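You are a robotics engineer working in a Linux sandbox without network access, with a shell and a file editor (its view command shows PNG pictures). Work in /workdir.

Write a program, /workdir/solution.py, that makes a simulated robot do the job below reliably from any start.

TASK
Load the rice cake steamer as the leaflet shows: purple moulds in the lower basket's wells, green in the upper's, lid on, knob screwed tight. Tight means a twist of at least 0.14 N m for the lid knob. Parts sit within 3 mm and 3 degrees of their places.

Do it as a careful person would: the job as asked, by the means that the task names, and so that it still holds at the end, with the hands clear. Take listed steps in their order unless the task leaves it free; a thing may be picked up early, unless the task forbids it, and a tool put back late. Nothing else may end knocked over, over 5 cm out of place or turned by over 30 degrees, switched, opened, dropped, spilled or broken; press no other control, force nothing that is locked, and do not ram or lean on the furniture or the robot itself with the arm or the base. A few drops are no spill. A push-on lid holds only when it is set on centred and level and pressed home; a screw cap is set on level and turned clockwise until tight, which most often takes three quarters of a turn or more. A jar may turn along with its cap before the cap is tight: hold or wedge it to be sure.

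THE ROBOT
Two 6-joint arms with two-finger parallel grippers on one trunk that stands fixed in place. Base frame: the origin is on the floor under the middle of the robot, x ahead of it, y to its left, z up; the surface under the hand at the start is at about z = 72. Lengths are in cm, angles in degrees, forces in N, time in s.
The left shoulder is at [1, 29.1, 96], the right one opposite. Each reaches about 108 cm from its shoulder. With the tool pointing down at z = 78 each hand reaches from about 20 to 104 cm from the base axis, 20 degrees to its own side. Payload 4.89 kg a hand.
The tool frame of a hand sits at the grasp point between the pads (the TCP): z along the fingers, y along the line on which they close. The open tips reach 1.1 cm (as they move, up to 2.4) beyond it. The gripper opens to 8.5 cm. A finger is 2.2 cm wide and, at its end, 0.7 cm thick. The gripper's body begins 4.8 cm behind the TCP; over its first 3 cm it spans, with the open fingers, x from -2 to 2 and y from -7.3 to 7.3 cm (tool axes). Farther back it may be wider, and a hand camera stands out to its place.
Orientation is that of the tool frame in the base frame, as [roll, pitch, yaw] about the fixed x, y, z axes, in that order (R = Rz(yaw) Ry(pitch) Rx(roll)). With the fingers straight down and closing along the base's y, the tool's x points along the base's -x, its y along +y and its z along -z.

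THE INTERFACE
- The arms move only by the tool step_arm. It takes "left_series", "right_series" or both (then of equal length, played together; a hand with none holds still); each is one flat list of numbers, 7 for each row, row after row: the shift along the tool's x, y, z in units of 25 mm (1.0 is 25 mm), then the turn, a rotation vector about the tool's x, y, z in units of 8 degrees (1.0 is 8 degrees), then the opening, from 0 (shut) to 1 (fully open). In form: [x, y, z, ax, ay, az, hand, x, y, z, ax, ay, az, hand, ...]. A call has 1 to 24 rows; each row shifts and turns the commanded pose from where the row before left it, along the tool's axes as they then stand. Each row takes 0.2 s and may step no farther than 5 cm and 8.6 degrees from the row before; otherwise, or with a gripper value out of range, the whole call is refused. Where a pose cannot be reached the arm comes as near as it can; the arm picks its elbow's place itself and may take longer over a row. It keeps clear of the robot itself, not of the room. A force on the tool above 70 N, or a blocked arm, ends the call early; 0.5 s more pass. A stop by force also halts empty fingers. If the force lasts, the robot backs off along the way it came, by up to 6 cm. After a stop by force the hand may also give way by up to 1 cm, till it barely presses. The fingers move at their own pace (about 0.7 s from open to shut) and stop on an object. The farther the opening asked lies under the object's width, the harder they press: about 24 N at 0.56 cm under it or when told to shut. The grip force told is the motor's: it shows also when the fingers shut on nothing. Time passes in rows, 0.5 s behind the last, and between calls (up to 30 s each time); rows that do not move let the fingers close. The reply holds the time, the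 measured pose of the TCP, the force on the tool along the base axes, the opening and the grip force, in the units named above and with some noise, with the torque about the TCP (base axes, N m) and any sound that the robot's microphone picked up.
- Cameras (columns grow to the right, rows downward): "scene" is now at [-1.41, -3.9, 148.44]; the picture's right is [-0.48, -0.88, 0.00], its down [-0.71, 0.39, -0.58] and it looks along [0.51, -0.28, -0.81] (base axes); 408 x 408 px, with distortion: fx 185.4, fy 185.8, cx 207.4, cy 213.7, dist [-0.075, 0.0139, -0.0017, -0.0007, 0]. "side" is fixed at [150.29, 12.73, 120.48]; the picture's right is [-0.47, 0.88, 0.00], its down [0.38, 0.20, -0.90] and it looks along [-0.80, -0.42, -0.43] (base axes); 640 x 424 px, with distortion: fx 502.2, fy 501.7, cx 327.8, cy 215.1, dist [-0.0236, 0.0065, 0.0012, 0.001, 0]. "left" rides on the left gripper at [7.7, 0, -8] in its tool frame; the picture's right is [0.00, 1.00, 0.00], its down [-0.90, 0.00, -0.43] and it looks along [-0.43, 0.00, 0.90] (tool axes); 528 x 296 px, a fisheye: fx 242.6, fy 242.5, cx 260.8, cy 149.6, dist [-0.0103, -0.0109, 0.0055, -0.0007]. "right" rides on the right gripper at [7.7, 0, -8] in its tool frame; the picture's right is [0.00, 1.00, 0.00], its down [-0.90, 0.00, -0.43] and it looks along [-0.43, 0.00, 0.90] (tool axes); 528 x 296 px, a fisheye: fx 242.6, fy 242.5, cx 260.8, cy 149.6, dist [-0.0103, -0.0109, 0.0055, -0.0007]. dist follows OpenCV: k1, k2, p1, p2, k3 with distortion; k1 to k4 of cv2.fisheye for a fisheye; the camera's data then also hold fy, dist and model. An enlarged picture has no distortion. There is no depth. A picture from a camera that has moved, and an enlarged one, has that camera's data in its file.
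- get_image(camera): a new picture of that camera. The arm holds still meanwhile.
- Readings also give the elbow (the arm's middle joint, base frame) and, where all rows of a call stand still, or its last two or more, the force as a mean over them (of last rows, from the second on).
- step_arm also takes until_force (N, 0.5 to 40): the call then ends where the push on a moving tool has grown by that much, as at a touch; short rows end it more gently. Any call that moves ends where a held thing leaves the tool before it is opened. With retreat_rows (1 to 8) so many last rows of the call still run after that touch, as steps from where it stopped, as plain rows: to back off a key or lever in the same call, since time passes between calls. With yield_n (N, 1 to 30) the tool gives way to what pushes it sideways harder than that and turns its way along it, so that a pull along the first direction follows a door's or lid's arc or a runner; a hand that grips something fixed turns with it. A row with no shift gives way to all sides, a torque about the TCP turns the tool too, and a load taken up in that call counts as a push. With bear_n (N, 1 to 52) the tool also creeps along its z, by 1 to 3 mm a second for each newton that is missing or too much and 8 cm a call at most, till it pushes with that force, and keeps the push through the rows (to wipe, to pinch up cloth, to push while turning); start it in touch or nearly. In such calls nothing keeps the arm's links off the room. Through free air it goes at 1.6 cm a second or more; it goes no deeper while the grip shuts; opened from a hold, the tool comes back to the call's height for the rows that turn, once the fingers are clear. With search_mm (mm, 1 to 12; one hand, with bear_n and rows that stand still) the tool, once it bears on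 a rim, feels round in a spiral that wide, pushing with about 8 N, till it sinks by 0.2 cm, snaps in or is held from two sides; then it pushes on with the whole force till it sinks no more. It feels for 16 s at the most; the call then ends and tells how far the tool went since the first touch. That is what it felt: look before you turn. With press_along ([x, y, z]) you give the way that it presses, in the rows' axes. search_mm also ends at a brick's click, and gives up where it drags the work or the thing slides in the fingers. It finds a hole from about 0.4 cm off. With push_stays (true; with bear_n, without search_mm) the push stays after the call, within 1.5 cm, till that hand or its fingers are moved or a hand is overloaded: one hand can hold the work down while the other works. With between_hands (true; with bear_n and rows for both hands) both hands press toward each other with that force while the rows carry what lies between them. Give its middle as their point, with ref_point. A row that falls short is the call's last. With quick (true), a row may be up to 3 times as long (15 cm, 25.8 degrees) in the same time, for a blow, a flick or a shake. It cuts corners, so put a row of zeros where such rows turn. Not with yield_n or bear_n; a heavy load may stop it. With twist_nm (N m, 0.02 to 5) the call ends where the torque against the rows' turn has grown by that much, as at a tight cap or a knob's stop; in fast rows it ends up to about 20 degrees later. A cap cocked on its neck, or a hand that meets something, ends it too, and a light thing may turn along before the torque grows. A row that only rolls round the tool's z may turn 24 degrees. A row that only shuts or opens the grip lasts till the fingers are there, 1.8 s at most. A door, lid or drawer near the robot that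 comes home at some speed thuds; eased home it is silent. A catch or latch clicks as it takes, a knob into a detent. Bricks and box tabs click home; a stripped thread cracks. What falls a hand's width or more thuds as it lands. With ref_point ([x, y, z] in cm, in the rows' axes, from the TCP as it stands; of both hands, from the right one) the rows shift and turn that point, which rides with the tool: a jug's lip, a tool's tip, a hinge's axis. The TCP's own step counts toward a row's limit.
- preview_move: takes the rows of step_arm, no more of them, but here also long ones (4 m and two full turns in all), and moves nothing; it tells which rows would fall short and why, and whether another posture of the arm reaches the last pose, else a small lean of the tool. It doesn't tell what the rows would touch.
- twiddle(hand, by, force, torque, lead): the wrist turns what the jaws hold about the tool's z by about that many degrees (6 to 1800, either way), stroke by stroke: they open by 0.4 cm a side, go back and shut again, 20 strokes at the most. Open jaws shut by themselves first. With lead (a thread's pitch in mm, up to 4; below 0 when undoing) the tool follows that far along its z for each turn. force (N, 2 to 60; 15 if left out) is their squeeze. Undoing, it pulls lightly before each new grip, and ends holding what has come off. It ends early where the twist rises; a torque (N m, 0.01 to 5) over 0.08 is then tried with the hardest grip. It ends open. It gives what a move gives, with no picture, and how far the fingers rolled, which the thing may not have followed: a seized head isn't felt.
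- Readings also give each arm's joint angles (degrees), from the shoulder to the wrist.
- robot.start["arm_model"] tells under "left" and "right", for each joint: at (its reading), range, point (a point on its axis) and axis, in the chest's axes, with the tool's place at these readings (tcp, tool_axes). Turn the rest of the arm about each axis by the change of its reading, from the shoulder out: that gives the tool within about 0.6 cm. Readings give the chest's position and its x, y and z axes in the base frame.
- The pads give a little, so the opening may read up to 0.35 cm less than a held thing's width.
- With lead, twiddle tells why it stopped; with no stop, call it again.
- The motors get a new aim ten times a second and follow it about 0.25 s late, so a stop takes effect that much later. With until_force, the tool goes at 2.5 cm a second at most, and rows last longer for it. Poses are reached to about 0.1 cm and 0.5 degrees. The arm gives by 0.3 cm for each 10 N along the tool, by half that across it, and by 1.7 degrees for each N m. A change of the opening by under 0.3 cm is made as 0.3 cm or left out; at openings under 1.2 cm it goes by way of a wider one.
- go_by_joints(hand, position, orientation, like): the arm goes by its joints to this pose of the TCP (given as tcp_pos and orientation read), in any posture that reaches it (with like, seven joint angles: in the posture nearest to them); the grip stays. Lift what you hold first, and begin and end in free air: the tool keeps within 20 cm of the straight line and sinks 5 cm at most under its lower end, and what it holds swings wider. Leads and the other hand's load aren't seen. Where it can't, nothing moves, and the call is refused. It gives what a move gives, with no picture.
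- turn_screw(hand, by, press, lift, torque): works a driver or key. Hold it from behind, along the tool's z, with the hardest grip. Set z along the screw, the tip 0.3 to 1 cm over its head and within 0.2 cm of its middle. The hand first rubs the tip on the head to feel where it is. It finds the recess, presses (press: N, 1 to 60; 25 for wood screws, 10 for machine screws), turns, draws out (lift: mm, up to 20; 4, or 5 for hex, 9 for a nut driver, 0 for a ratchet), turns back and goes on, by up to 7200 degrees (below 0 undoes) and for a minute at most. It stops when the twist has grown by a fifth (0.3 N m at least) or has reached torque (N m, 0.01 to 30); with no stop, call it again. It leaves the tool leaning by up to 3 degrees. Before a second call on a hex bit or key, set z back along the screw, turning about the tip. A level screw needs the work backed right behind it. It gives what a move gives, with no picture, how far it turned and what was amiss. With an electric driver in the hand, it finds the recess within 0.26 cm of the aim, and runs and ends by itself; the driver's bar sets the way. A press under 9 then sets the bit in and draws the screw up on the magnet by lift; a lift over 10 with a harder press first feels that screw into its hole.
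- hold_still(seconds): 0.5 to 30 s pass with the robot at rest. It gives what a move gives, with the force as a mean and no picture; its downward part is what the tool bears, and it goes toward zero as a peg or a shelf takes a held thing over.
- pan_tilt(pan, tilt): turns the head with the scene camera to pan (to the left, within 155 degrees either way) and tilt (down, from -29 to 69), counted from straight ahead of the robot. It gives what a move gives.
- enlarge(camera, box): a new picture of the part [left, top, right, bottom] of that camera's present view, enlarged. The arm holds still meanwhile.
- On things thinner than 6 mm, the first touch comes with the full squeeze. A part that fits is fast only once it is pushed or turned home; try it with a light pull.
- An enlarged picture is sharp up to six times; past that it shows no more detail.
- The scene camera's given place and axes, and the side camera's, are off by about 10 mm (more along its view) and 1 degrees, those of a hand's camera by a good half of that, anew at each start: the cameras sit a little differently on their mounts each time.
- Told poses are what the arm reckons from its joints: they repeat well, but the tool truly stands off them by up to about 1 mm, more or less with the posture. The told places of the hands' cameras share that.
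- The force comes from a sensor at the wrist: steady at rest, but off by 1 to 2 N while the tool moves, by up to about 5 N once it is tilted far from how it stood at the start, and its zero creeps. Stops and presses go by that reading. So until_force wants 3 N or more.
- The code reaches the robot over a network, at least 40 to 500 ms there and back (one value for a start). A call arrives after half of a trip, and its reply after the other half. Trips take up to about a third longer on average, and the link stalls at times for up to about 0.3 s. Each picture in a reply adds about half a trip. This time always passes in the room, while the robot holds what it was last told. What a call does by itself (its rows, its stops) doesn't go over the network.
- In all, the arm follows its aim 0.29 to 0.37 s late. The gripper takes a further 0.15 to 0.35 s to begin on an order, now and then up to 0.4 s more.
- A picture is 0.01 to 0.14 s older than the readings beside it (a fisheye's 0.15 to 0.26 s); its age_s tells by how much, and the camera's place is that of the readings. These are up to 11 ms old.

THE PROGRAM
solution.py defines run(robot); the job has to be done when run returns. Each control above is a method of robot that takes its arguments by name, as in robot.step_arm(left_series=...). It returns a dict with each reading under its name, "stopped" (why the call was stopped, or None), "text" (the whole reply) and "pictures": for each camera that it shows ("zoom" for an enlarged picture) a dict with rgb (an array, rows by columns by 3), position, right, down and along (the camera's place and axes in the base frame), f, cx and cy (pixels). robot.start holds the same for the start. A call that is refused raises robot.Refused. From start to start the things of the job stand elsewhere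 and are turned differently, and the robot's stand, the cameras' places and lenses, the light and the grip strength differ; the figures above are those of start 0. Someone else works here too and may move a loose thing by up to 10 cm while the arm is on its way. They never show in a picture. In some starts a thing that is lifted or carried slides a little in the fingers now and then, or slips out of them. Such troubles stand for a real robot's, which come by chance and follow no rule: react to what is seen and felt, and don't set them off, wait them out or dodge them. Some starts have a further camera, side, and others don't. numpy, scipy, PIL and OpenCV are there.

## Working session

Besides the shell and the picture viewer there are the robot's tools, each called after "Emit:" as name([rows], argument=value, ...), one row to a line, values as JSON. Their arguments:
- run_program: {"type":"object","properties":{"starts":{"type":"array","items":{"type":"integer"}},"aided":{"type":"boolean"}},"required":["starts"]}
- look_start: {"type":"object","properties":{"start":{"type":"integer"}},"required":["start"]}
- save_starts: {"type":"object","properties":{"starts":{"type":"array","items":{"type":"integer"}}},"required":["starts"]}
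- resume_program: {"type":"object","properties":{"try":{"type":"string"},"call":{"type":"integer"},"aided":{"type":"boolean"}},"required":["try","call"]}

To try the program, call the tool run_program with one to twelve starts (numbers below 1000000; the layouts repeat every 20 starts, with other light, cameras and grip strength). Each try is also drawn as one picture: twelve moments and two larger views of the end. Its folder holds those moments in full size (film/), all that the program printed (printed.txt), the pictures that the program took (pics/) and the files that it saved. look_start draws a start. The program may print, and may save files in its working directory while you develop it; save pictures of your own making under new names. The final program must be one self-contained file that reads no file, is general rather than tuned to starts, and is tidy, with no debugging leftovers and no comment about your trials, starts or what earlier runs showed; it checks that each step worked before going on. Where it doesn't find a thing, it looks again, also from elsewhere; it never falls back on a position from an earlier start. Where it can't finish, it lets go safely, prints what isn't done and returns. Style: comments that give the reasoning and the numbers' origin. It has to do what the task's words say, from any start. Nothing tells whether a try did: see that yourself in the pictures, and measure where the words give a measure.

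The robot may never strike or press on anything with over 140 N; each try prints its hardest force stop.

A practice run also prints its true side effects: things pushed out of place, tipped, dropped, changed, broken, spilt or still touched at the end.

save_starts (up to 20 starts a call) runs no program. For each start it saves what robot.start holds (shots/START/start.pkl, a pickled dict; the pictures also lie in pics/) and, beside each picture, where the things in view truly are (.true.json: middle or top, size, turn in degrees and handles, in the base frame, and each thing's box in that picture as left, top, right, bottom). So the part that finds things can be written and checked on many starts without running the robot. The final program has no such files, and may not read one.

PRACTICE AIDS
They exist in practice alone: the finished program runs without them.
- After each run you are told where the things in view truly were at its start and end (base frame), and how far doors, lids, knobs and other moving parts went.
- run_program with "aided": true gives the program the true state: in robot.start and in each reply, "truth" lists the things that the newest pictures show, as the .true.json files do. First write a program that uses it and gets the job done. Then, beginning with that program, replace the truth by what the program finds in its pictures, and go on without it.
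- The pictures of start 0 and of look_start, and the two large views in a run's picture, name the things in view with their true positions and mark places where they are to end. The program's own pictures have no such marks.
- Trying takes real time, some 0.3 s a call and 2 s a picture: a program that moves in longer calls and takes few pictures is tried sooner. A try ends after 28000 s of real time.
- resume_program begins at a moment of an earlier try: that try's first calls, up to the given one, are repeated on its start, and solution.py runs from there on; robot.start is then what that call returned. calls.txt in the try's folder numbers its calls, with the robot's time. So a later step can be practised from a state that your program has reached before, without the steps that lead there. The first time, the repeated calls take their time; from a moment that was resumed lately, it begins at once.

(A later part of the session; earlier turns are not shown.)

```bash
cd /workdir && cat src/b_vision.py
```

```text
# ---------------------------------------------------------------------------------------------
# Pictures

CAMERA_PLACE = np.array([7.7, 0.0, -8.0])       # in the tool frame, from the robot's description


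def hand_blocks(opening):
    """Hulls round the pads and links of both fingers, in the tool frame, 2 mm too large."""
    y = opening / 2
    tip = 2.55 if opening < 6 else 1.9      # the fingers draw back as they open wide
    knuckle = box_corners((-1.5, 1.5), (y + 0.2, y + 2.0), (tip - 3.7,))
    elbow = box_corners((-2.1, 2.1), (0.6 * y, 0.6 * y + 4.0), (tip - 7.0,))
    blocks = [box_corners((-1.3, 1.3), (y - 0.15, y + 0.95), (tip - 2.2, tip)),
              box_corners((-1.3, 1.3), (y - 0.15, y + 1.6), (tip - 4.1, tip - 1.9)),
              np.vstack([knuckle, elbow]),
              np.vstack([elbow, box_corners((-2.1, 2.1), (0.5, 5.0), (-8.0,))])]
    return blocks + [block * (1, -1, 1) for block in blocks]


def camera_pose(picture):
    axes = np.column_stack([picture['right'], picture['down'], picture['along']])
    return Pose(picture['position'], Rotation.from_matrix(axes).as_matrix())


class View:
    """An enlarged (pinhole) picture of the hand camera, with the cues that the fits work on."""

    def __init__(self, picture, tool, opening, mount):
        self.told, self.tool = camera_pose(picture), tool
        self.focal, self.centre = picture['f'], np.array([picture['cx'], picture['cy']])
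        self.remount(mount)
        # The 6 grey levels added keep the grain of deep shadows out of the ratios.
        r, g, b = cv2.split(cv2.GaussianBlur(picture['rgb'].astype(np.float32), (0, 0), 0.7) + 6)
        red, light = np.log(2 * r / (g + b)), np.log((r + g + b) / 3)
        # Ratios hold in light and shade. The table has red = 0.5; steel, paper and black parts
        # have 0; the colour cast of a camera moves these by up to 0.1.
        purple = (np.log(b / g) > 0.13) & (np.log(r / g) > 0.05) & (b > 0.8 * r)
        green = (np.log(g / b) > 0.2) & (np.log(g / r) > 0.03)
        grey = (red < 0.26) & ~purple & ~green
        self.cues = {'light': light, 'red': red, 'is thing': grey | purple | green, 'is grey': grey,
                     'is purple': purple, 'is green': green, 'black': -red - 0.5 * light}
        # Edges are found on sums of the channels, which blur evenly to both sides. Each colour's
        # batter is paler than its mould, most of all in the channel that the mould swallows.
        edges = {'steel': (g + b) / 2 - 0.55 * r, 'purple': b - g, 'green': g - r,
                 'purple batter': g - 0.6 * b, 'green batter': r - 0.6 * g,
                 'purple wall': b - g - 0.6 * r, 'green wall': g - 1.6 * r}
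        self.cues.update({name: cue / 60 for name, cue in edges.items()})
        self.cues = {name: np.float32(cue) for name, cue in self.cues.items()}
        self.hidden = np.zeros(r.shape, np.uint8)
        for block in hand_blocks(opening):
            self.hide(tool(block))

    def remount(self, mount):
        """Apply the mount's error: a small pose in the tool frame that acts on the camera."""
        self.camera = self.tool * mount * self.tool.inverse() * self.told

    def hide(self, points, margin=0.0):
        """Leave out of all fits what lies behind the hull of these points."""
        points = (points[:, None] + margin * np.vstack([np.eye(3), -np.eye(3)])).reshape(-1, 3)
        outline = cv2.convexHull(np.int32(np.clip(self.pixels(points), -1e4, 1e4)))
        cv2.fillConvexPoly(self.hidden, outline, 1)

    def reveal(self, cue, least, points):
        """Within the hull of some points, take back in what exceeds a level of a cue."""
        inside = np.zeros_like(self.hidden)
        cv2.fillConvexPoly(inside, cv2.convexHull(np.int32(self.pixels(points))), 1)
        self.hidden[(inside > 0) & (self.cues[cue] > least)] = 0

    def pixels(self, points):
        q = (points - self.camera.p) @ self.camera.R
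        return self.focal * q[..., :2] / np.maximum(q[..., 2:], 0.1) + self.centre

    def trace_back(self, pixels, pose, height):
        """Where these pixels' rays meet the plane at a height in a pose's frame, in that frame."""
        eye = pose.inverse() * self.camera
        rays = np.insert((pixels - self.centre) / self.focal, 2, 1.0, axis=-1) @ eye.R.T
        return eye.p + rays * (height - eye.p[2]) / rays[..., 2:]

    def sample(self, cue, points):
        """A cue at a 2-D array of points; NaN where they are hidden or out of the picture."""
        uv = self.pixels(points).astype(np.float32)
        values = cv2.remap(self.cues[cue], uv, None, cv2.INTER_LINEAR,
                           borderMode=cv2.BORDER_REPLICATE)
        values[cv2.remap(self.hidden, uv, None, cv2.INTER_NEAREST, borderValue=1) > 0] = np.nan
        return values


def square_grid(half, step, height=0.0):
    """Points on a level square about the origin; rows run along y and columns along x."""
    ticks = np.arange(-half, half + step / 2, step)
    x, y = np.meshgrid(ticks, ticks)
    return np.stack([x, y, np.full_like(x, height)], axis=-1)


def mean_under(image, kernel):
    """The mean of an image with NaNs under a kernel at each place, and the share that counted."""
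    kernel = np.float32(kernel) / kernel.sum()
    total, share = (cv2.filter2D(np.float32(a), -1, kernel, borderType=cv2.BORDER_CONSTANT)
                    for a in (np.nan_to_num(image), np.isfinite(image)))
    return total / np.maximum(share, 1e-3), share


def peaks(score, least, width):
    """Row and column indices of the local maxima above `least`."""
    score = np.float32(score)
    return np.nonzero((score > least) & (score == cv2.dilate(score, np.ones((width, width)))))


# The ways in which a fit may move a pose, as rows of (shift, turn) of a size to be expected.
ON_LEVEL = np.diag([5.0, 5.0, 0, 0, 0, 0])[:2]
ANY_HEIGHT = np.diag([5.0, 5.0, 5.0, 0, 0, 0])[:3]
LOOSE = np.diag([5.0, 5.0, 5.0, 20.0, 20.0, 0])[:5]
DOWNWARD = np.diag([0.02, 0.02, 1.0, 0, 0, 0])[:3]
KNOB_BLACK = -2.05


def adjust(pose, misfit, freedom, noise):
    """The pose near this one at which misfit(pose) is least; outliers count for little."""
    # Outliers are those of the misfit alone: the pull back to the guess is split into 100 small
    # terms, each of which stays in the loss's square range.
    x = least_squares(lambda x: np.r_[misfit(pose.nudged(x @ freedom)) / noise, np.tile(x / 10, 100)],
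                      np.zeros(len(freedom)), loss='cauchy', max_nfev=25).x
    return pose.nudged(x @ freedom)


def find_edge(view, edge, pose, reach):
    """Pixels of the sharpest step within `reach` of an edge, and how many places were tried."""
    outward = heading(np.arange(0, 360, 5.0))
    points = edge.radius * outward + edge.height * UP
    sight = pose.inverse()(view.camera.p) - points
    shown = np.ones(len(points), bool)
    for side, circles in ((-1, edge.inside), (1, edge.outside)):
        for radius, height in circles:
            passing = span(points + sight * (height - edge.height) / sight[:, 2:])
            shown &= side * (passing - radius) > -0.01
    steps = np.linspace(-reach, reach, 41)
    # Over a wide reach, a highlight on steel would be a sharper step than the rim.
    cue = 'is grey' if edge.cue == 'steel' and reach > 0.6 else edge.cue
    profiles = view.sample(cue, pose(points[:, None] + outward[:, None] * steps[:, None]))
    shown &= np.isfinite(profiles).all(axis=1)
    profiles = edge.sign * profiles[shown]
    slope = gaussian_filter1d(profiles, 2.0, axis=1, order=1, mode='nearest')
    k = slope[:, 1:-1].argmax(axis=1) + 1
    before, at, after = (slope[np.arange(len(k)), k + i] for i in (-1, 0, 1))
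    between = np.clip((after - before) / (2 * (2 * at - before - after) + 1e-9), -1, 1)
    found = points[shown] + outward[shown] * (steps[k] + between * reach / 20)[:, None]
    return view.pixels(pose(found[at > 0.005])), shown.sum()


def fit_edges(views, kind, pose, freedom=ON_LEVEL, reach=0.7):
    """Fit a round part's edges in some views. Gives its pose and the share of edge that agrees."""
    pixel = max(np.linalg.norm(view.camera.p - pose.p) / view.focal for view in views)
    # The knob's lobes stand 0.07 cm off its mean circle.
    noise = max(0.5 * pixel, 0.06 if kind == 'knob' else 0.025)
    for window in np.geomspace(reach, max(0.17, 2.5 * pixel), 4):
        found = [(view, edge, *find_edge(view, edge, pose, window))
                 for view in views for edge in EDGES[kind]]

        def misfit(trial):
            return np.concatenate([span(view.trace_back(pixels, trial, edge.height)) - edge.radius
                                   for view, edge, pixels, _ in found])

        if len(misfit(pose)) < 15:
            return pose, 0.0
        pose = adjust(pose, misfit, freedom, max(noise, window / 6))
    # Less than half of a circle in view counts as disagreeing.
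    tried = max(sum(entry[3] for entry in found), 36)
    return pose, np.sum(np.abs(misfit(pose)) < 2 * noise) / tried


def dark_dots(view, pose):
    """Pixels of the round dark dots of a steam hole's size (0.3 cm) about a basket's floor."""
    step = 0.05
    grid = square_grid(10.0, step, FLOOR)
    patch = view.sample('light', pose(grid))
    shown = cv2.erode(np.uint8(np.isfinite(patch)), np.ones((11, 11))) > 0
    patch = np.nan_to_num(patch)
    dots = cv2.GaussianBlur(patch, (0, 0), 0.24 / step) - cv2.GaussianBlur(patch, (0, 0), 0.1 / step)
    at = peaks(dots * shown, 0.02, 9)
    dy, dx = np.gradient(dots)
    dyy, dxy, dxx = np.gradient(dy, axis=0)[at], np.gradient(dy, axis=1)[at], np.gradient(dx, axis=1)[at]
    det = dxx * dyy - dxy ** 2
    round_ones = det > 0.18 * (dxx + dyy) ** 2      # 0.25 for a circle, 0 along a line
    shift = np.column_stack([dxy * dy[at] - dyy * dx[at], dxy * dx[at] - dxx * dy[at], 0 * det])
    points = grid[at][round_ones] + step * shift[round_ones] / det[round_ones, None]
    return view.pixels(pose(points))


def lock_grid(dots):
    """The yaw, scale and shift that bring most steam holes onto these dots of the floor's plane.

    The dots' Fourier peaks give the scale, and the yaw up to the grid's 60 degrees. The five
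    gaps at the wells break that symmetry, so a vote among the six yaws settles it.
    """
    yaws, scales = np.arange(0, 60, 1.0), np.arange(0.92, 1.08, 0.01)
    phases = heading(yaws[:, None] + (30, 90, 150)) @ dots.T * 2 * np.pi / ROW_PITCH
    strength = np.array([np.abs(np.exp(1j * phases / s).sum(axis=-1)).sum(axis=-1) for s in scales])
    i, j = np.unravel_index(strength.argmax(), strength.shape)
    choices = []
    for yaw in yaws[j] + 60 * np.arange(6):
        shifts = (dots[:, None] - scales[i] * HOLES @ turn(yaw * UP).T).reshape(-1, 3)[:, :2]
        shifts = shifts[span(shifts) < 3.0]
        if len(shifts):
            votes = cKDTree(shifts).query_ball_point(shifts, 0.2, return_length=True)
            choices.append((votes.max(), yaw, shifts[votes.argmax()]))
    _, yaw, shift = max(choices, key=lambda choice: choice[0], default=(0, 0.0, np.zeros(2)))
    return yaw, scales[i], np.r_[shift, 0]


def fit_holes(view, pose, freedom=ON_LEVEL):
    """Fit a basket by its steam holes, from a pose within 3 cm and of any yaw.

    Gives the pose, the holes that were found (basket frame) and their pixels. Chance alone
    matches some 10 of them; a plain view shows over 100.
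    """
    freedom = np.vstack([freedom, np.r_[0, 0, 0, 20 * UP]])
    tree = cKDTree(HOLES)
    for _ in range(2):      # again, since the vote is surer once height and tilt are right
        pixels = dark_dots(view, pose)
        if len(pixels) < 20:
            return pose, HOLES[:0], pixels[:0]
        yaw, scale, shift = lock_grid(view.trace_back(pixels, pose, FLOOR))
        pose = pose * upright(shift, yaw)
        if freedom[:, 2].any():      # a grid that looks too large is nearer than was thought
            pose.p += (view.camera.p - pose(FLOOR * UP)) * (1 - 1 / scale)
        for gate in (0.3, 0.2, 0.1):
            gap, index = tree.query(view.trace_back(pixels, pose, FLOOR))
            holes, seen = HOLES[index[gap < gate]], pixels[gap < gate]
            if len(holes) < 10:
                return pose, holes, seen
            pose = adjust(pose, lambda trial: (view.trace_back(seen, trial, FLOOR) - holes).ravel(),
                          freedom, gate / 3)
    return pose, holes, seen


def fit_mount(sightings, basket):
    """Find the camera mount's error from one basket's holes, seen with the hand turned many ways.

    sightings holds (view, holes, pixels). Gives the mount, the basket's pose and the misfit of
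    the worst view (cm).
    """
    # The mount is off by about 0.6 cm and 0.6 degrees; the table's height is known to 0.5 cm.
    spread = np.array([0.6, 0.6, 0.6, 0.6, 0.6, 0.6, 5.0, 5.0, 0.5, 10.0])
    camera = Pose(CAMERA_PLACE)

    def unpack(x):
        x = x * spread
        mount = camera * Pose().nudged(x[:6]) * camera.inverse()
        return mount, upright(np.r_[basket.p[:2], TABLE_GUESS] + x[6:9], basket.yaw + x[9])

    def misfits(x):
        mount, pose = unpack(x)
        for view, _, _ in sightings:
            view.remount(mount)
        return [view.trace_back(pixels, pose, FLOOR) - holes for view, holes, pixels in sightings]

    # The holes of one view share the arm's own error (0.05 cm), so they count as about ten.
    x = least_squares(lambda x: np.concatenate([m.ravel() / 0.05 * (10 / len(m)) ** 0.5
                                                for m in misfits(x)] + [x]), np.zeros(10)).x
    return *unpack(x), max(np.median(span(m)) for m in misfits(x))


FAMILY = {kind: f'is {kind}' if kind in COLOURS else 'is grey' for kind in PROFILE}
COMPASS = heading(np.arange(0, 360, 15))[:, :2]


def find_patches(view, kind, distance):
    """Outlines (pixels) of the patches of a part's colour and about its size at this distance."""
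    scale = view.focal / distance
    mask = np.uint8((view.cues[FAMILY[kind]] > 0) & (view.hidden == 0))
    # Specks and slivers are dropped; gaps from highlights are closed.
    size = int(scale * (1.0 if kind in LARGE else 0.35)) | 1
    kernel = cv2.getStructuringElement(cv2.MORPH_ELLIPSE, (size, size))
    mask = cv2.morphologyEx(cv2.morphologyEx(mask, cv2.MORPH_CLOSE, np.ones((3, 3))),
                            cv2.MORPH_OPEN, kernel)
    outlines, _ = cv2.findContours(mask, cv2.RETR_EXTERNAL, cv2.CHAIN_APPROX_NONE)
    whole = np.pi * (RADIUS[kind] * scale) ** 2
    return [line[:, 0] for line in outlines if 0.06 < cv2.contourArea(line) / whole < 2.5]


def fill_out(view, outline, reach):
    """Steel that faces the table mirrors its red: grow a patch to the sharpest edge within reach."""
    patch = cv2.fillPoly(np.zeros_like(view.hidden), [outline], 1)
    outside = (cv2.distanceTransform(1 - patch, cv2.DIST_L2, 3) > reach) | (view.hidden > 0)
    seeds = np.int32(np.where(outside, 1, 2 * cv2.erode(patch, np.ones((3, 3)))))
    red = np.uint8(300 * np.clip(cv2.GaussianBlur(view.cues['red'], (0, 0), 1.0), 0.1, 0.85))
    grown = np.uint8(cv2.watershed(cv2.merge([red] * 3), seeds) == 2) | patch
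    return max(cv2.findContours(grown, cv2.RETR_EXTERNAL, cv2.CHAIN_APPROX_NONE)[0], key=len)[:, 0]


def fit_outlines(sightings, kind, middle, table):
    """Poses of a part, any way up, that suit its outlines: (misfit, pose), the best first.

    What is compared is how far outline and model reach in each of 24 directions of the picture.
    Where an outline ends at something hidden, the model may reach farther.
    """
    points, targets = hull(kind), []
    points = points[span(points) > 0.5]     # the lid's stud is too thin to show
    for view, outline in sightings:
        if kind in LARGE:
            outline = fill_out(view, outline, 6 * view.focal / np.linalg.norm(view.camera.p - middle))
        reach = outline @ COMPASS.T
        beyond = np.int32(outline[reach.argmax(axis=0)] + 4 * COMPASS) + 5
        cut = np.pad(view.hidden, 5, constant_values=1)[beyond[:, 1], beyond[:, 0]] > 0
        targets.append((view, reach.max(axis=0), cut))

    def misfit(pose):
        placed, gaps = pose(points), []
        for view, reach, cut in targets:
            gap = (view.pixels(placed) @ COMPASS.T).max(axis=0) - reach
            gap *= np.linalg.norm(view.camera.p - pose.p) / view.focal
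            gaps.append(np.where(cut, np.minimum(gap, 0), gap))
        return np.concatenate(gaps + [[min(placed[:, 2].min() - table, 0)] * 10])

    freedom = np.diag([10.0, 10.0, 10.0, 90.0, 90.0, 90.0])
    noise = RADIUS[kind] / 25
    tilt = 30 if kind in LARGE else 80
    fits = []
    for tip in (0 * UP, (180, 0, 0), *(tilt * heading(np.arange(0, 360, 60)))):
        for yaw in (0, 60, 120) if kind in PANS else (0,):
            axes = turn(tip) @ turn(yaw * UP)
            pose = Pose(middle - axes[:, 2] * HEIGHT[kind] / 2, axes)
            for coarse in (8, 1):
                pose = adjust(pose, misfit, freedom, coarse * noise)
            fits.append((np.mean(np.minimum(np.abs(misfit(pose)) / noise, 4)), pose))
    return sorted(fits, key=lambda fit: fit[0])


def fit_stray(sightings, kind, middle, table):
    """The pose of a part that has fallen or been moved, from (view, outline)s; None if none fits.

    Where its top shows, edges or steam holes are surer than outlines, which lack the faces that
    look down and so take on the table's colour.
    """
    views = [view for view, _ in sightings]

    def refine(guess):
        if kind == 'basket':
            fits = [fit_holes(view, guess, LOOSE) for view in views]
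            pose, holes, _ = max(fits, key=lambda fit: len(fit[1]))
            support = len(holes) / 80
        else:
            pose, support = fit_edges(views, kind, guess, LOOSE, 2.0 if kind == 'lid' else 0.9)
        _note('  refine', kind, guess.p, round(guess.tilt), '->', pose.p, round(pose.tilt, 1), round(support, 2))
        return pose if support > 0.6 and pose(hull(kind))[:, 2].min() > table - 0.8 else None

    pose = refine(Pose(middle - HEIGHT[kind] / 2 * UP))
    if pose:
        return pose
    fits = fit_outlines(sightings, kind, middle, table)
    _note('  outlines', [(round(m, 2), round(p.tilt)) for m, p in fits[:6]])
    for guess in [pose for _, pose in fits if pose.tilt < 70][:3]:
        pose = refine(guess)
        if pose:
            return pose
    misfit, pose = fits[0]
    return pose if misfit < 1.5 else None


def handle_yaw(views, pot):
    """The yaw of the line through a pot's handles (within 180 degrees), or None.

    A point belongs to a handle if no view shows the table behind it, at the height of the
    handle's top or of its underside. That carves out the handle's true width from any side.
    """
    angles = np.arange(0, 360, 0.25)
    top = HEIGHT['pot'] - HANDLE_DROP
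    rings = np.array([[pot.p + radius * heading(angles) + height * UP for radius in (9.7, 9.85, 10.0)]
                      for height in (top - 0.1, top - HANDLE_THICKNESS + 0.1)])
    grey = np.array([view.sample('is grey', ring).mean(axis=0) for view in views for ring in rings])
    solid = np.fmin.reduce(grey, axis=0)
    half = np.degrees(np.arcsin(HANDLE_WIDTH / 2 / 9.85))
    off = np.abs(wrap(2 * (angles[:720, None] - angles))) / 2
    pattern = np.where(off < half, 1.0, np.where(off < 2 * half, -1.0, 0.0))
    score = pattern @ np.nan_to_num(solid - 0.5) / np.abs(pattern).sum(axis=1) * 2
    best = angles[score.argmax()]
    if score.max() < 0.6:
        return None
    near = score > score.max() - 0.03       # the middle of the peak, which is flat on top
    return best + np.mean(wrap(2 * (angles[:720][near] - best))) / 2


def ground_grid(view, height, step):
    """A level grid at a height, over what a view shows well: out to 50 degrees from plumb."""
    drop = view.camera.p[2] - height
    return square_grid(round(1.2 * drop), step) + np.r_[view.camera.p[:2], height]


def round_spots(view, cue, height, radius, moat, step, least):
    """Middles of the discs of a cue at a height, around which the cue is absent over `moat`."""
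    grid = ground_grid(view, height, step)
    image = view.sample(cue, grid)
    distance = span(square_grid(np.ceil(moat[1] / step) * step, step))
    inner, inner_shown = mean_under(image, (distance < radius) & (distance > 0.6 * radius - 1))
    outer, outer_shown = mean_under(image, (distance > moat[0]) & (distance < moat[1]))
    score = (inner - outer) * (inner_shown > 0.7) * (outer_shown > 0.6) * (inner > 0.8)
    spots = []
    at = peaks(cv2.GaussianBlur(score, (0, 0), 1.5), least, 5)
    for spot in grid[at][np.argsort(-score[at])]:
        if all(span(spot - other) > 1.5 * radius for other in spots):
            spots.append(spot)
    return spots


def find_discs(view, rim_height):
    """Middles of the rims of pans or lids at about this height, each with its edge's support."""
    found = []
    rim = EDGES['pot'][0].height * UP
    for spot in round_spots(view, 'is thing', rim_height, 8.3, (8.8, 9.6), 0.3, 0.4):
        pose, support = fit_edges([view], 'pot', Pose(spot - rim), ANY_HEIGHT, 1.2)
        if support > 0.6 and abs(pose(rim)[2] - rim_height) < 2.0:
            found.append((pose(rim), support))
    return found


def detect(view, table):
    """All the upright parts that a view shows on the table. Plumb sightings weigh most."""
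    found = []

    def keep(kind, place, support, yaw=0.0):
        slant = span(place - view.camera.p) / (view.camera.p[2] - table)
        found.append(Part(kind, upright(np.r_[place[:2], table], yaw), support / (1 + slant ** 2)))

    # How near its rim looks tells the flat lid from a pan; steam holes tell a basket from the pot.
    for place, support in find_discs(view, table + EDGES['lid'][0].height):
        keep('lid', place, support)
    for place, support in find_discs(view, table + 5.0):
        basket, holes, _ = fit_holes(view, Pose(place - EDGES['basket'][0].height * UP), ANY_HEIGHT)
        if len(holes) >= 30:
            keep('basket', basket.p, support + len(holes) / 100, basket.yaw)
        else:
            keep('pot', place, support)
    # A mould or the knob is a spot of its colour and size with none of that colour around it.
    for kind, cue in (('purple', 'is purple'), ('green', 'is green'), ('knob', 'is grey')):
        radius, height = RADIUS[kind], HEIGHT[kind] - 0.4
        moat = (radius + 0.5, radius + 1.2)
        for spot in round_spots(view, cue, table + height, radius - 0.3, moat, 0.2, 0.7):
            pose, support = fit_edges([view], kind, Pose(spot - height * UP))
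            if support > (0.6 if kind == 'knob' else 0.3):
                keep(kind, pose.p, support)
    return found


def find_leaflet(views, pot):
    """The middle of the leaflet's foot edge, with x along it and y toward the pot; or None.

    On the table's plane, that edge is where the table gives way to paper in every view, over
    just the leaflet's width. It faces the pot.
    """
    step = 0.4
    along, across = np.moveaxis(square_grid(24.0, step)[..., :2], -1, 0)
    front = (np.abs(along) < LEAFLET_WIDTH / 2) & (across > 0.3) & (across < 2.0)
    sheet = (np.abs(along) < LEAFLET_WIDTH / 2) & (across < -0.3) & (across > -3.0)
    ends = (np.abs(along) > LEAFLET_WIDTH / 2 + 0.5) & (np.abs(across + 0.7) < 1.0)
    grid = square_grid(56.0, step)
    paper = np.fmin.reduce([view.sample('is grey', grid + pot.p) for view in views], axis=0)
    paper[span(grid) < PAN_RADIUS + 1] = np.nan
    middle = (len(grid) - 1) / 2
    best, best_score = None, 0.6
    for yaw in np.arange(0, 360, 2.0):
        spin = cv2.getRotationMatrix2D((middle, middle), yaw, 1.0)
        image = cv2.warpAffine(paper, spin, paper.shape, flags=cv2.INTER_NEAREST, borderValue=np.nan)
        (inner, shown), (before, _), (beside, _) = (mean_under(image, k) for k in (sheet, front, ends))
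        score = (inner * shown - before - 0.3 * beside) * (grid[..., 1] < 0) * (span(grid) < 30)
        if score.max() > best_score:
            best_score = score.max()
            best = upright(pot.p, yaw) * Pose(grid.reshape(-1, 3)[score.argmax()])
    return best
```

```bash
cd /workdir && cat src/d_scout.py
```

```text
# ---------------------------------------------------------------------------------------------
# Looking

WIDE = [113, 0, 409, 296]       # the largest square of the hand camera's picture: 80 degrees
SWEEPS = (0, 9, -7)             # sideways offsets of the lines from which the table is searched
LOOKING_LEANS = (0, 15, -15, 30, -30, -45)
SURVEY_HEIGHT = 108.0           # the hand passes 7 cm over the leaflet, the tallest thing here


class Scout:
    """Moves the hand camera about and keeps the model of the room up to date."""

    def __init__(self, robot):
        self.robot = robot
        self.arm = Arm(robot, 'right')
        self.room = Room()
        self.mount = Pose()
        self.held = None            # the part in the hand; its pose is then in the tool frame
        self.held_width = 0.0
        self.lost = []              # parts that fell or were not met, at their last known poses
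        self.lens = robot.start['pictures']['right']
        self.lens_pose = self.arm.pose.inverse() * camera_pose(self.lens)

    def hand(self):
        """Balls for the hand and what it holds."""
        if self.held is None:
            return hand_balls(self.arm.opening)
        return np.vstack([hand_balls(self.held_width), balls(self.held.points, 0.3)])

    def check(self, stopped=None):
        """After a move: is the part still in the hand, and did the arm get there?"""
        if self.held and abs(self.arm.width - self.held_width) > 0.3:
            fallen = Part(self.held.kind, self.arm.pose * self.held.pose)
            if self.arm.width < max(self.held_width - 1.5, 0.2):
                self.lost.append(fallen)
                self.held = None
                raise Trouble(f'the {fallen} slipped from the fingers')
            self.held_width = self.arm.width
            raise Trouble(f'the {fallen} has shifted in the fingers')
        if stopped:
            raise Trouble(f'the arm stopped ({stopped})')

    def travel(self, goal):
        way = self.room.route(self.arm.aim, goal, self.hand(), self.held and self.held.pose)
        self.check(self.arm.move(way))

    def turning_cost(self, tool):
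        return np.linalg.norm(turn_vector(tool.R @ self.arm.aim.R.T)) / 180

    def look(self, points=None):
        """A picture: the widest, or one enlarged round some points."""
        box = WIDE
        if points is not None:
            q = (self.arm.pose * self.lens_pose).inverse()(points)
            # In the fisheye, the distance from the middle grows with the angle.
            uv = q[:, :2] * (self.lens['f'] * np.arctan2(span(q), q[:, 2]) / span(q))[:, None]
            uv += (self.lens['cx'], self.lens['cy'])
            size = int(np.clip(np.ptp(uv, axis=0).max() + 30, 100, 296))
            corner = np.clip((uv.min(axis=0) + uv.max(axis=0) - size) / 2,
                             0, np.array(self.lens['rgb'].shape[1::-1]) - size)
            box = [int(v) for v in (*corner, *(corner + size))]
        picture = self.robot.enlarge(camera='right', box=box)['pictures']['zoom']
        return View(picture, self.arm.pose, self.arm.width, self.mount)

    def point_camera(self, point, distance, slant=0.0, earlier=()):
        """Aim the camera at a point from a slant off plumb, and from where no earlier view was."""
        hand, solids = self.hand(), self.room.solids()
        choices = []
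        for yaw, lean in product(range(0, 360, 30), (0,) if self.held else LOOKING_LEANS):
            # A held part is kept upright.
            axes = turn(yaw * UP) @ self.held.pose.R.T if self.held else hand_axes(yaw, lean)
            # The line of sight runs 15 degrees off the tool's axis, well before the fingers.
            for aside in (0, 7, -7):
                sight = axes @ (-0.27 * distance, aside, distance)
                tool = Pose(point - sight - axes @ CAMERA_PLACE, axes)
                cost = self.turning_cost(tool) + abs(aside) / 5 + abs(lean) / 40
                cost += abs(angle_between(sight, -UP) - max(slant, 15)) / 12
                for view in earlier:
                    apart = angle_between(sight, point - view.camera.p)
                    cost += max(3 - apart / max(slant / 2, 8), 0)
                choices.append((cost, tool))
        for _, tool in sorted(choices, key=lambda choice: choice[0]):
            if self.room.room_for(tool, hand, solids) > 2.0:
                return self.travel(tool)
        raise Trouble('there is no place to look from')

    def look_at(self, point, distance, slant=0.0, earlier=(), size=None):
        """A picture of a point, enlarged to `size` all round it if that is given."""
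        self.point_camera(point, distance, slant, earlier)
        return self.look(size and point + size * heading(np.arange(0, 360, 45)))

    # -- getting to know the place --------------------------------------------------------------

    def update_room(self, view):
        """Strike out loose parts where a view shows bare table, and enter the ones it shows."""
        room = self.room
        for part in list(room.loose):
            # Only its top is sure to show in its own colour, and only from well above.
            top = part.pose(0.8 * HEIGHT[part.kind] * UP)
            if room.stands(part) and angle_between(view.camera.p - top, UP) < 50:
                shown = view.sample('is thing', square_grid(0.5 * RADIUS[part.kind], 0.3) + top)
                if np.isfinite(shown).mean() > 0.8 and np.nanmean(shown) < 0.4:
                    room.loose.remove(part)
        for part in room.stack:
            view.hide(part.points)
        for part in detect(view, room.table):
            if self.plausible(part):
                room.note(part)

    def plausible(self, part):
        """Not a print on the leaflet, a second pot, or a handle taken for the knob."""
        room = self.room
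        if room.leaflet is not None:
            x, y, _ = room.leaflet.inverse()(part.pose.p)
            if y < -LEAFLET_DEPTH or (y < 0 and abs(x) < LEAFLET_WIDTH / 2):
                return False
        pans = [other for other in room.loose + room.stack if other.kind in PANS]
        handles = [pan.pose((x, 0, 0)) for pan in pans for x in (-9.4, 9.4)]
        if part.kind == 'knob' and any(span(handle - part.pose.p) < 2.6 for handle in handles):
            return False
        return not any(part.kind == 'pot' or span(other.pose.p - part.pose.p) < PAN_RADIUS
                       for other in room.stack)

    def nearest(self, kind, point):
        parts = [part for part in self.room.loose if part.kind == kind]
        return min(parts, key=lambda part: span(part.pose.p - point), default=None)

    def park_left_arm(self):
        """The right arm reaches everything, so the left one only makes room."""
        left = Arm(self.robot, 'left')
        high = left.aim.raised(max(SURVEY_HEIGHT - left.aim.p[2], 0))
        aside = Pose((45, 32, high.p[2]), high.R)
        self.check(left.move(between(left.aim, high, 4.5) + between(high, aside, 4.5)))

    def sweep(self, offset):
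        """Pictures along the right arm's side of the table, from near to far."""
        self.arm.opening = FULL_OPENING
        for x in (38, 54, 70, 84):
            self.travel(Pose((x, -28 + offset, SURVEY_HEIGHT), hand_axes(0)))
            yield self.look()

    def calibrate(self, basket):
        """Measure the camera's mount and the table's height on a basket's steam holes.

        Turning about the plumb line shows the mount's sideways error; leaning shows the rest.
        """
        toward = bearing(basket.pose.p - ARM_BASE) - 15
        for _ in range(3):
            sightings = []
            for yaw, lean in ((0, 0), (90, 0), (150, -25), (30, 15), (-70, -25), (-150, 0)):
                axes = hand_axes(toward + yaw, lean)
                hand, solids = self.hand(), self.room.solids()
                tools = (Pose(basket.pose.p - axes @ (CAMERA_PLACE + (-0.3 * d, 0, d)), axes)
                         for d in (22, 27, 33))
                tool = next((t for t in tools if self.room.room_for(t, hand, solids) > 2.0), None)
                if tool is None:
                    continue
                self.travel(tool)
                view = self.look()
                self.update_room(view)
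                basket = self.nearest('basket', basket.pose.p) or basket
                pose, holes, pixels = fit_holes(view, basket.pose, LOOSE)
                if len(holes) > 60:
                    sightings.append((view, holes, pixels))
                    seen = pose
            if len(sightings) >= 4:
                mount, pose, misfit = fit_mount(sightings, seen)
                if misfit < 0.12:       # else the basket was moved meanwhile
                    self.mount, self.room.table = mount, pose.p[2]
                    return [view for view, _, _ in sightings]
            toward += 25
        raise Trouble('the hand camera could not be calibrated')

    def survey(self):
        """Find the pot, the leaflet and the loose parts, and calibrate the camera."""
        self.room = room = Room()
        views = []
        for offset in SWEEPS:       # further sweeps only if something is not found
            for view in self.sweep(offset):
                views.append(view)
                self.update_room(view)
            pot = max((part for part in room.loose if part.kind == 'pot'),
                      key=lambda part: part.weight, default=None)
            room.leaflet = pot and find_leaflet(views[-4:], pot.pose)
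            if room.leaflet and self.nearest('basket', HUB):
                break
        else:
            raise Trouble('the pot, a basket or the leaflet was not found')
        views += self.calibrate(self.nearest('basket', HUB))
        room.loose = []
        for view in views:
            view.remount(self.mount)
            self.update_room(view)
        room.leaflet = find_leaflet(views, Pose(np.r_[pot.pose.p[:2], room.table])) or room.leaflet
        room.stack = [self.nearest('pot', pot.pose.p) or pot]
        room.loose = [part for part in room.loose if part.kind != 'pot']
        footprints = np.vstack([part.points[:, :2] for part in room.loose + room.stack])
        room.ground = cv2.convexHull(np.float32(footprints))[:, 0]

    # -- the stack ------------------------------------------------------------------------------

    def top(self):
        """The topmost of pot, baskets and lid."""
        return [part for part in self.room.stack if part.kind in LARGE][-1]

    def refit(self, view, part):
        """A part's pose in a view, from a guess that is close; None if it is not there."""
        if part.kind == 'basket':
            pose, holes, _ = fit_holes(view, part.pose)
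            return pose if len(holes) >= 30 else None
        reach = 1.5 if part.kind in LARGE else 0.7
        pose, support = fit_edges([view], part.kind, part.pose, ON_LEVEL, reach)
        if support < 0.55:
            return None
        if part.kind == 'pot':
            yaw = handle_yaw([view], pose)
            if yaw is None:
                return None
            # Of the handle line's two senses, the one whose odd well (+y) faces the leaflet.
            behind = self.room.leaflet.p - pose.p
            pose = upright(pose.p, yaw + 180 * (heading(yaw + 90) @ behind < 0))
        return pose

    def shift_stack(self, pose):
        """The top part is seen at this pose; what lies under and in it has moved along."""
        top = self.top().pose
        change = upright(pose.p, pose.yaw) * upright(top.p, top.yaw).inverse()
        for part in self.room.stack:
            part.pose = change * part.pose

    def locate_stack(self, earlier=()):
        """Look at the stack from above; if it has been moved, from higher up and other sides."""
        top, views = self.top(), list(earlier)
        rim = EDGES[top.kind][0].height * UP
        for distance in (22, 22, 32, 32, 26):
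            view = self.look_at(top.pose(rim), distance, earlier=views[-2:])
            pose = self.refit(view, top)
            if pose and distance < 30:
                self.shift_stack(pose)
                return view
            views.append(view)
            discs = [place for place, _ in find_discs(view, top.pose(rim)[2])
                     if span(place - top.pose.p) < 13]
            if discs:
                place = min(discs, key=lambda place: span(place - top.pose.p))
                self.shift_stack(Pose(np.r_[place[:2], top.pose.p[2]], top.pose.R))
        raise Trouble('the pot was not found again')

    def cover_seat(self):
        """Where the next basket or the lid belongs.

        It leans up to 1 mm toward the pot's axis, within the play of a seat, so that the small
        errors of the storeys do not add up.
        """
        top, pot = self.top(), self.room.stack[0]
        pull = np.clip((pot.pose.p - top.pose.p) / 2, -0.08, 0.08) * (1, 1, 0)
        yaw = top.pose.yaw + np.clip(wrap(pot.pose.yaw - top.pose.yaw) / 2, -1, 1)
        return upright(top.pose.p + pull + (HEIGHT[top.kind] - NESTING) * UP, yaw)

    # -- parts that are not where they were -----------------------------------------------------

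    def strays(self, view, kind):
        """Patches of a part's colour that no known part explains, as (middle, outline)."""
        room, top = self.room, self.top()
        for part in room.loose + room.stack:
            if FAMILY[part.kind] == FAMILY[kind]:
                view.hide(part.points, 0.3)
        if kind == 'knob' and top.kind == 'lid':      # on the lid it shows by being black
            view.reveal('black', KNOB_BLACK, top.points)
        wedge = [(x, y, z) for x in (-LEAFLET_WIDTH / 2, LEAFLET_WIDTH / 2)
                 for y, z in ((0, 0), (-LEAFLET_DEPTH, 0), (-LEAFLET_SETBACK, LEAFLET_HEIGHT))]
        view.hide(room.leaflet(wedge), 1.0)
        found = []
        for outline in find_patches(view, kind, view.camera.p[2] - room.table - 5):
            # It is on the table, unless the line of sight goes into the top of the stack first.
            pixel = (outline.min(axis=0) + outline.max(axis=0)) / 2
            floor, level = top.pose.raised(HEIGHT[top.kind] - NESTING), 0.7 * HEIGHT[kind]
            if span(view.trace_back(pixel, floor, NESTING)) > PAN_RADIUS:
                floor = Pose(room.table * UP)
            elif kind in COLOURS:
                floor = top.pose.raised(FLOOR)
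                if span(view.trace_back(pixel, floor, level)) > PAN_RADIUS - 1:
                    continue        # a mirror image in the basket's wall
            middle = floor(view.trace_back(pixel, floor, level)) - 0.2 * HEIGHT[kind] * UP
            # Farther out it is something beside the table. Only small parts roll far.
            outside = -cv2.pointPolygonTest(room.ground, tuple(map(float, middle[:2])), True)
            if outside < (3 if kind in LARGE else 15) and span(middle - ARM_BASE) < FARTHEST:
                found.append((middle, outline))
        return found

    def nearest_stray(self, view, kind, point, within):
        found = [stray for stray in self.strays(view, kind) if span(stray[0] - point) < within]
        return min(found, key=lambda stray: span(stray[0] - point), default=(None, None))

    def lying_on_stack(self, view, lost):
        """The pose of a basket or lid that has fallen squarely onto the stack, else None."""
        seat = self.cover_seat()
        if lost.kind not in LARGE or span(lost.pose.p - seat.p) > 4.0:
            return None
        guess = upright(np.r_[lost.pose.p[:2], seat.p[2] + NESTING / 2], lost.pose.yaw)
        if lost.kind == 'basket':
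            pose, holes, _ = fit_holes(view, guess, LOOSE)
            return pose if len(holes) > 60 and abs(pose.p[2] - guess.p[2]) < 1.5 else None
        if self.refit(view, self.top()):        # the basket lies open
            return None
        return fit_edges([view], 'lid', guess, ANY_HEIGHT, 2.0)[0]

    def track_down(self, lost):
        """Look for a part round its last known place, and measure it however it lies."""
        room, kind, views = self.room, lost.kind, []
        self.arm.opening = FULL_OPENING
        for distance in (32, 36, 42):
            views.append(self.look_at(np.r_[lost.middle[:2], room.table + 5], distance, 0, views))
            pose = self.lying_on_stack(views[-1], lost)
            if pose:
                room.loose.append(Part(kind, pose, 9.0))
                return
            middle, _ = self.nearest_stray(views[-1], kind, lost.middle, 0.8 * distance)
            if middle is not None:
                break
        else:
            return
        sightings, views = [], []
        large = kind in LARGE
        while len(sightings) < 3 + large and len(views) < 5 + large:
            view = self.look_at(middle, 36 if large else 22, 28, views, None if large else 5.0)
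            views.append(view)
            _, outline = self.nearest_stray(view, kind, middle, 3 + RADIUS[kind])
            if outline is not None:
                sightings.append((view, outline))
        pose = len(sightings) >= 2 and fit_stray(sightings, kind, middle, room.table)
        if pose:
            if pose.tilt < 4 and abs(pose.p[2] - room.table) < 0.3:
                pose = upright(np.r_[Part(kind, pose).middle[:2], room.table], pose.yaw)
            room.loose.append(Part(kind, pose, 9.0))
            room.loose[-1].tried = lost.tried

    def find(self, kind):
        """A loose part of this kind: one that has fallen if there is any, else the farthest."""
        views = (view for offset in SWEEPS for view in self.sweep(offset))
        while True:
            while self.lost:
                self.track_down(self.lost.pop())
            parts = [part for part in self.room.loose if part.kind == kind]
            if parts:
                return max(parts, key=lambda part: (not self.room.stands(part),
                                                    span(part.pose.p - ARM_BASE)))
            view = next(views, None)
            if view is None:
                raise Trouble(f'no {name(kind)} was found')
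            self.lost += [Part(kind, Pose(middle)) for middle, _ in self.strays(view, kind)[:2]]
```

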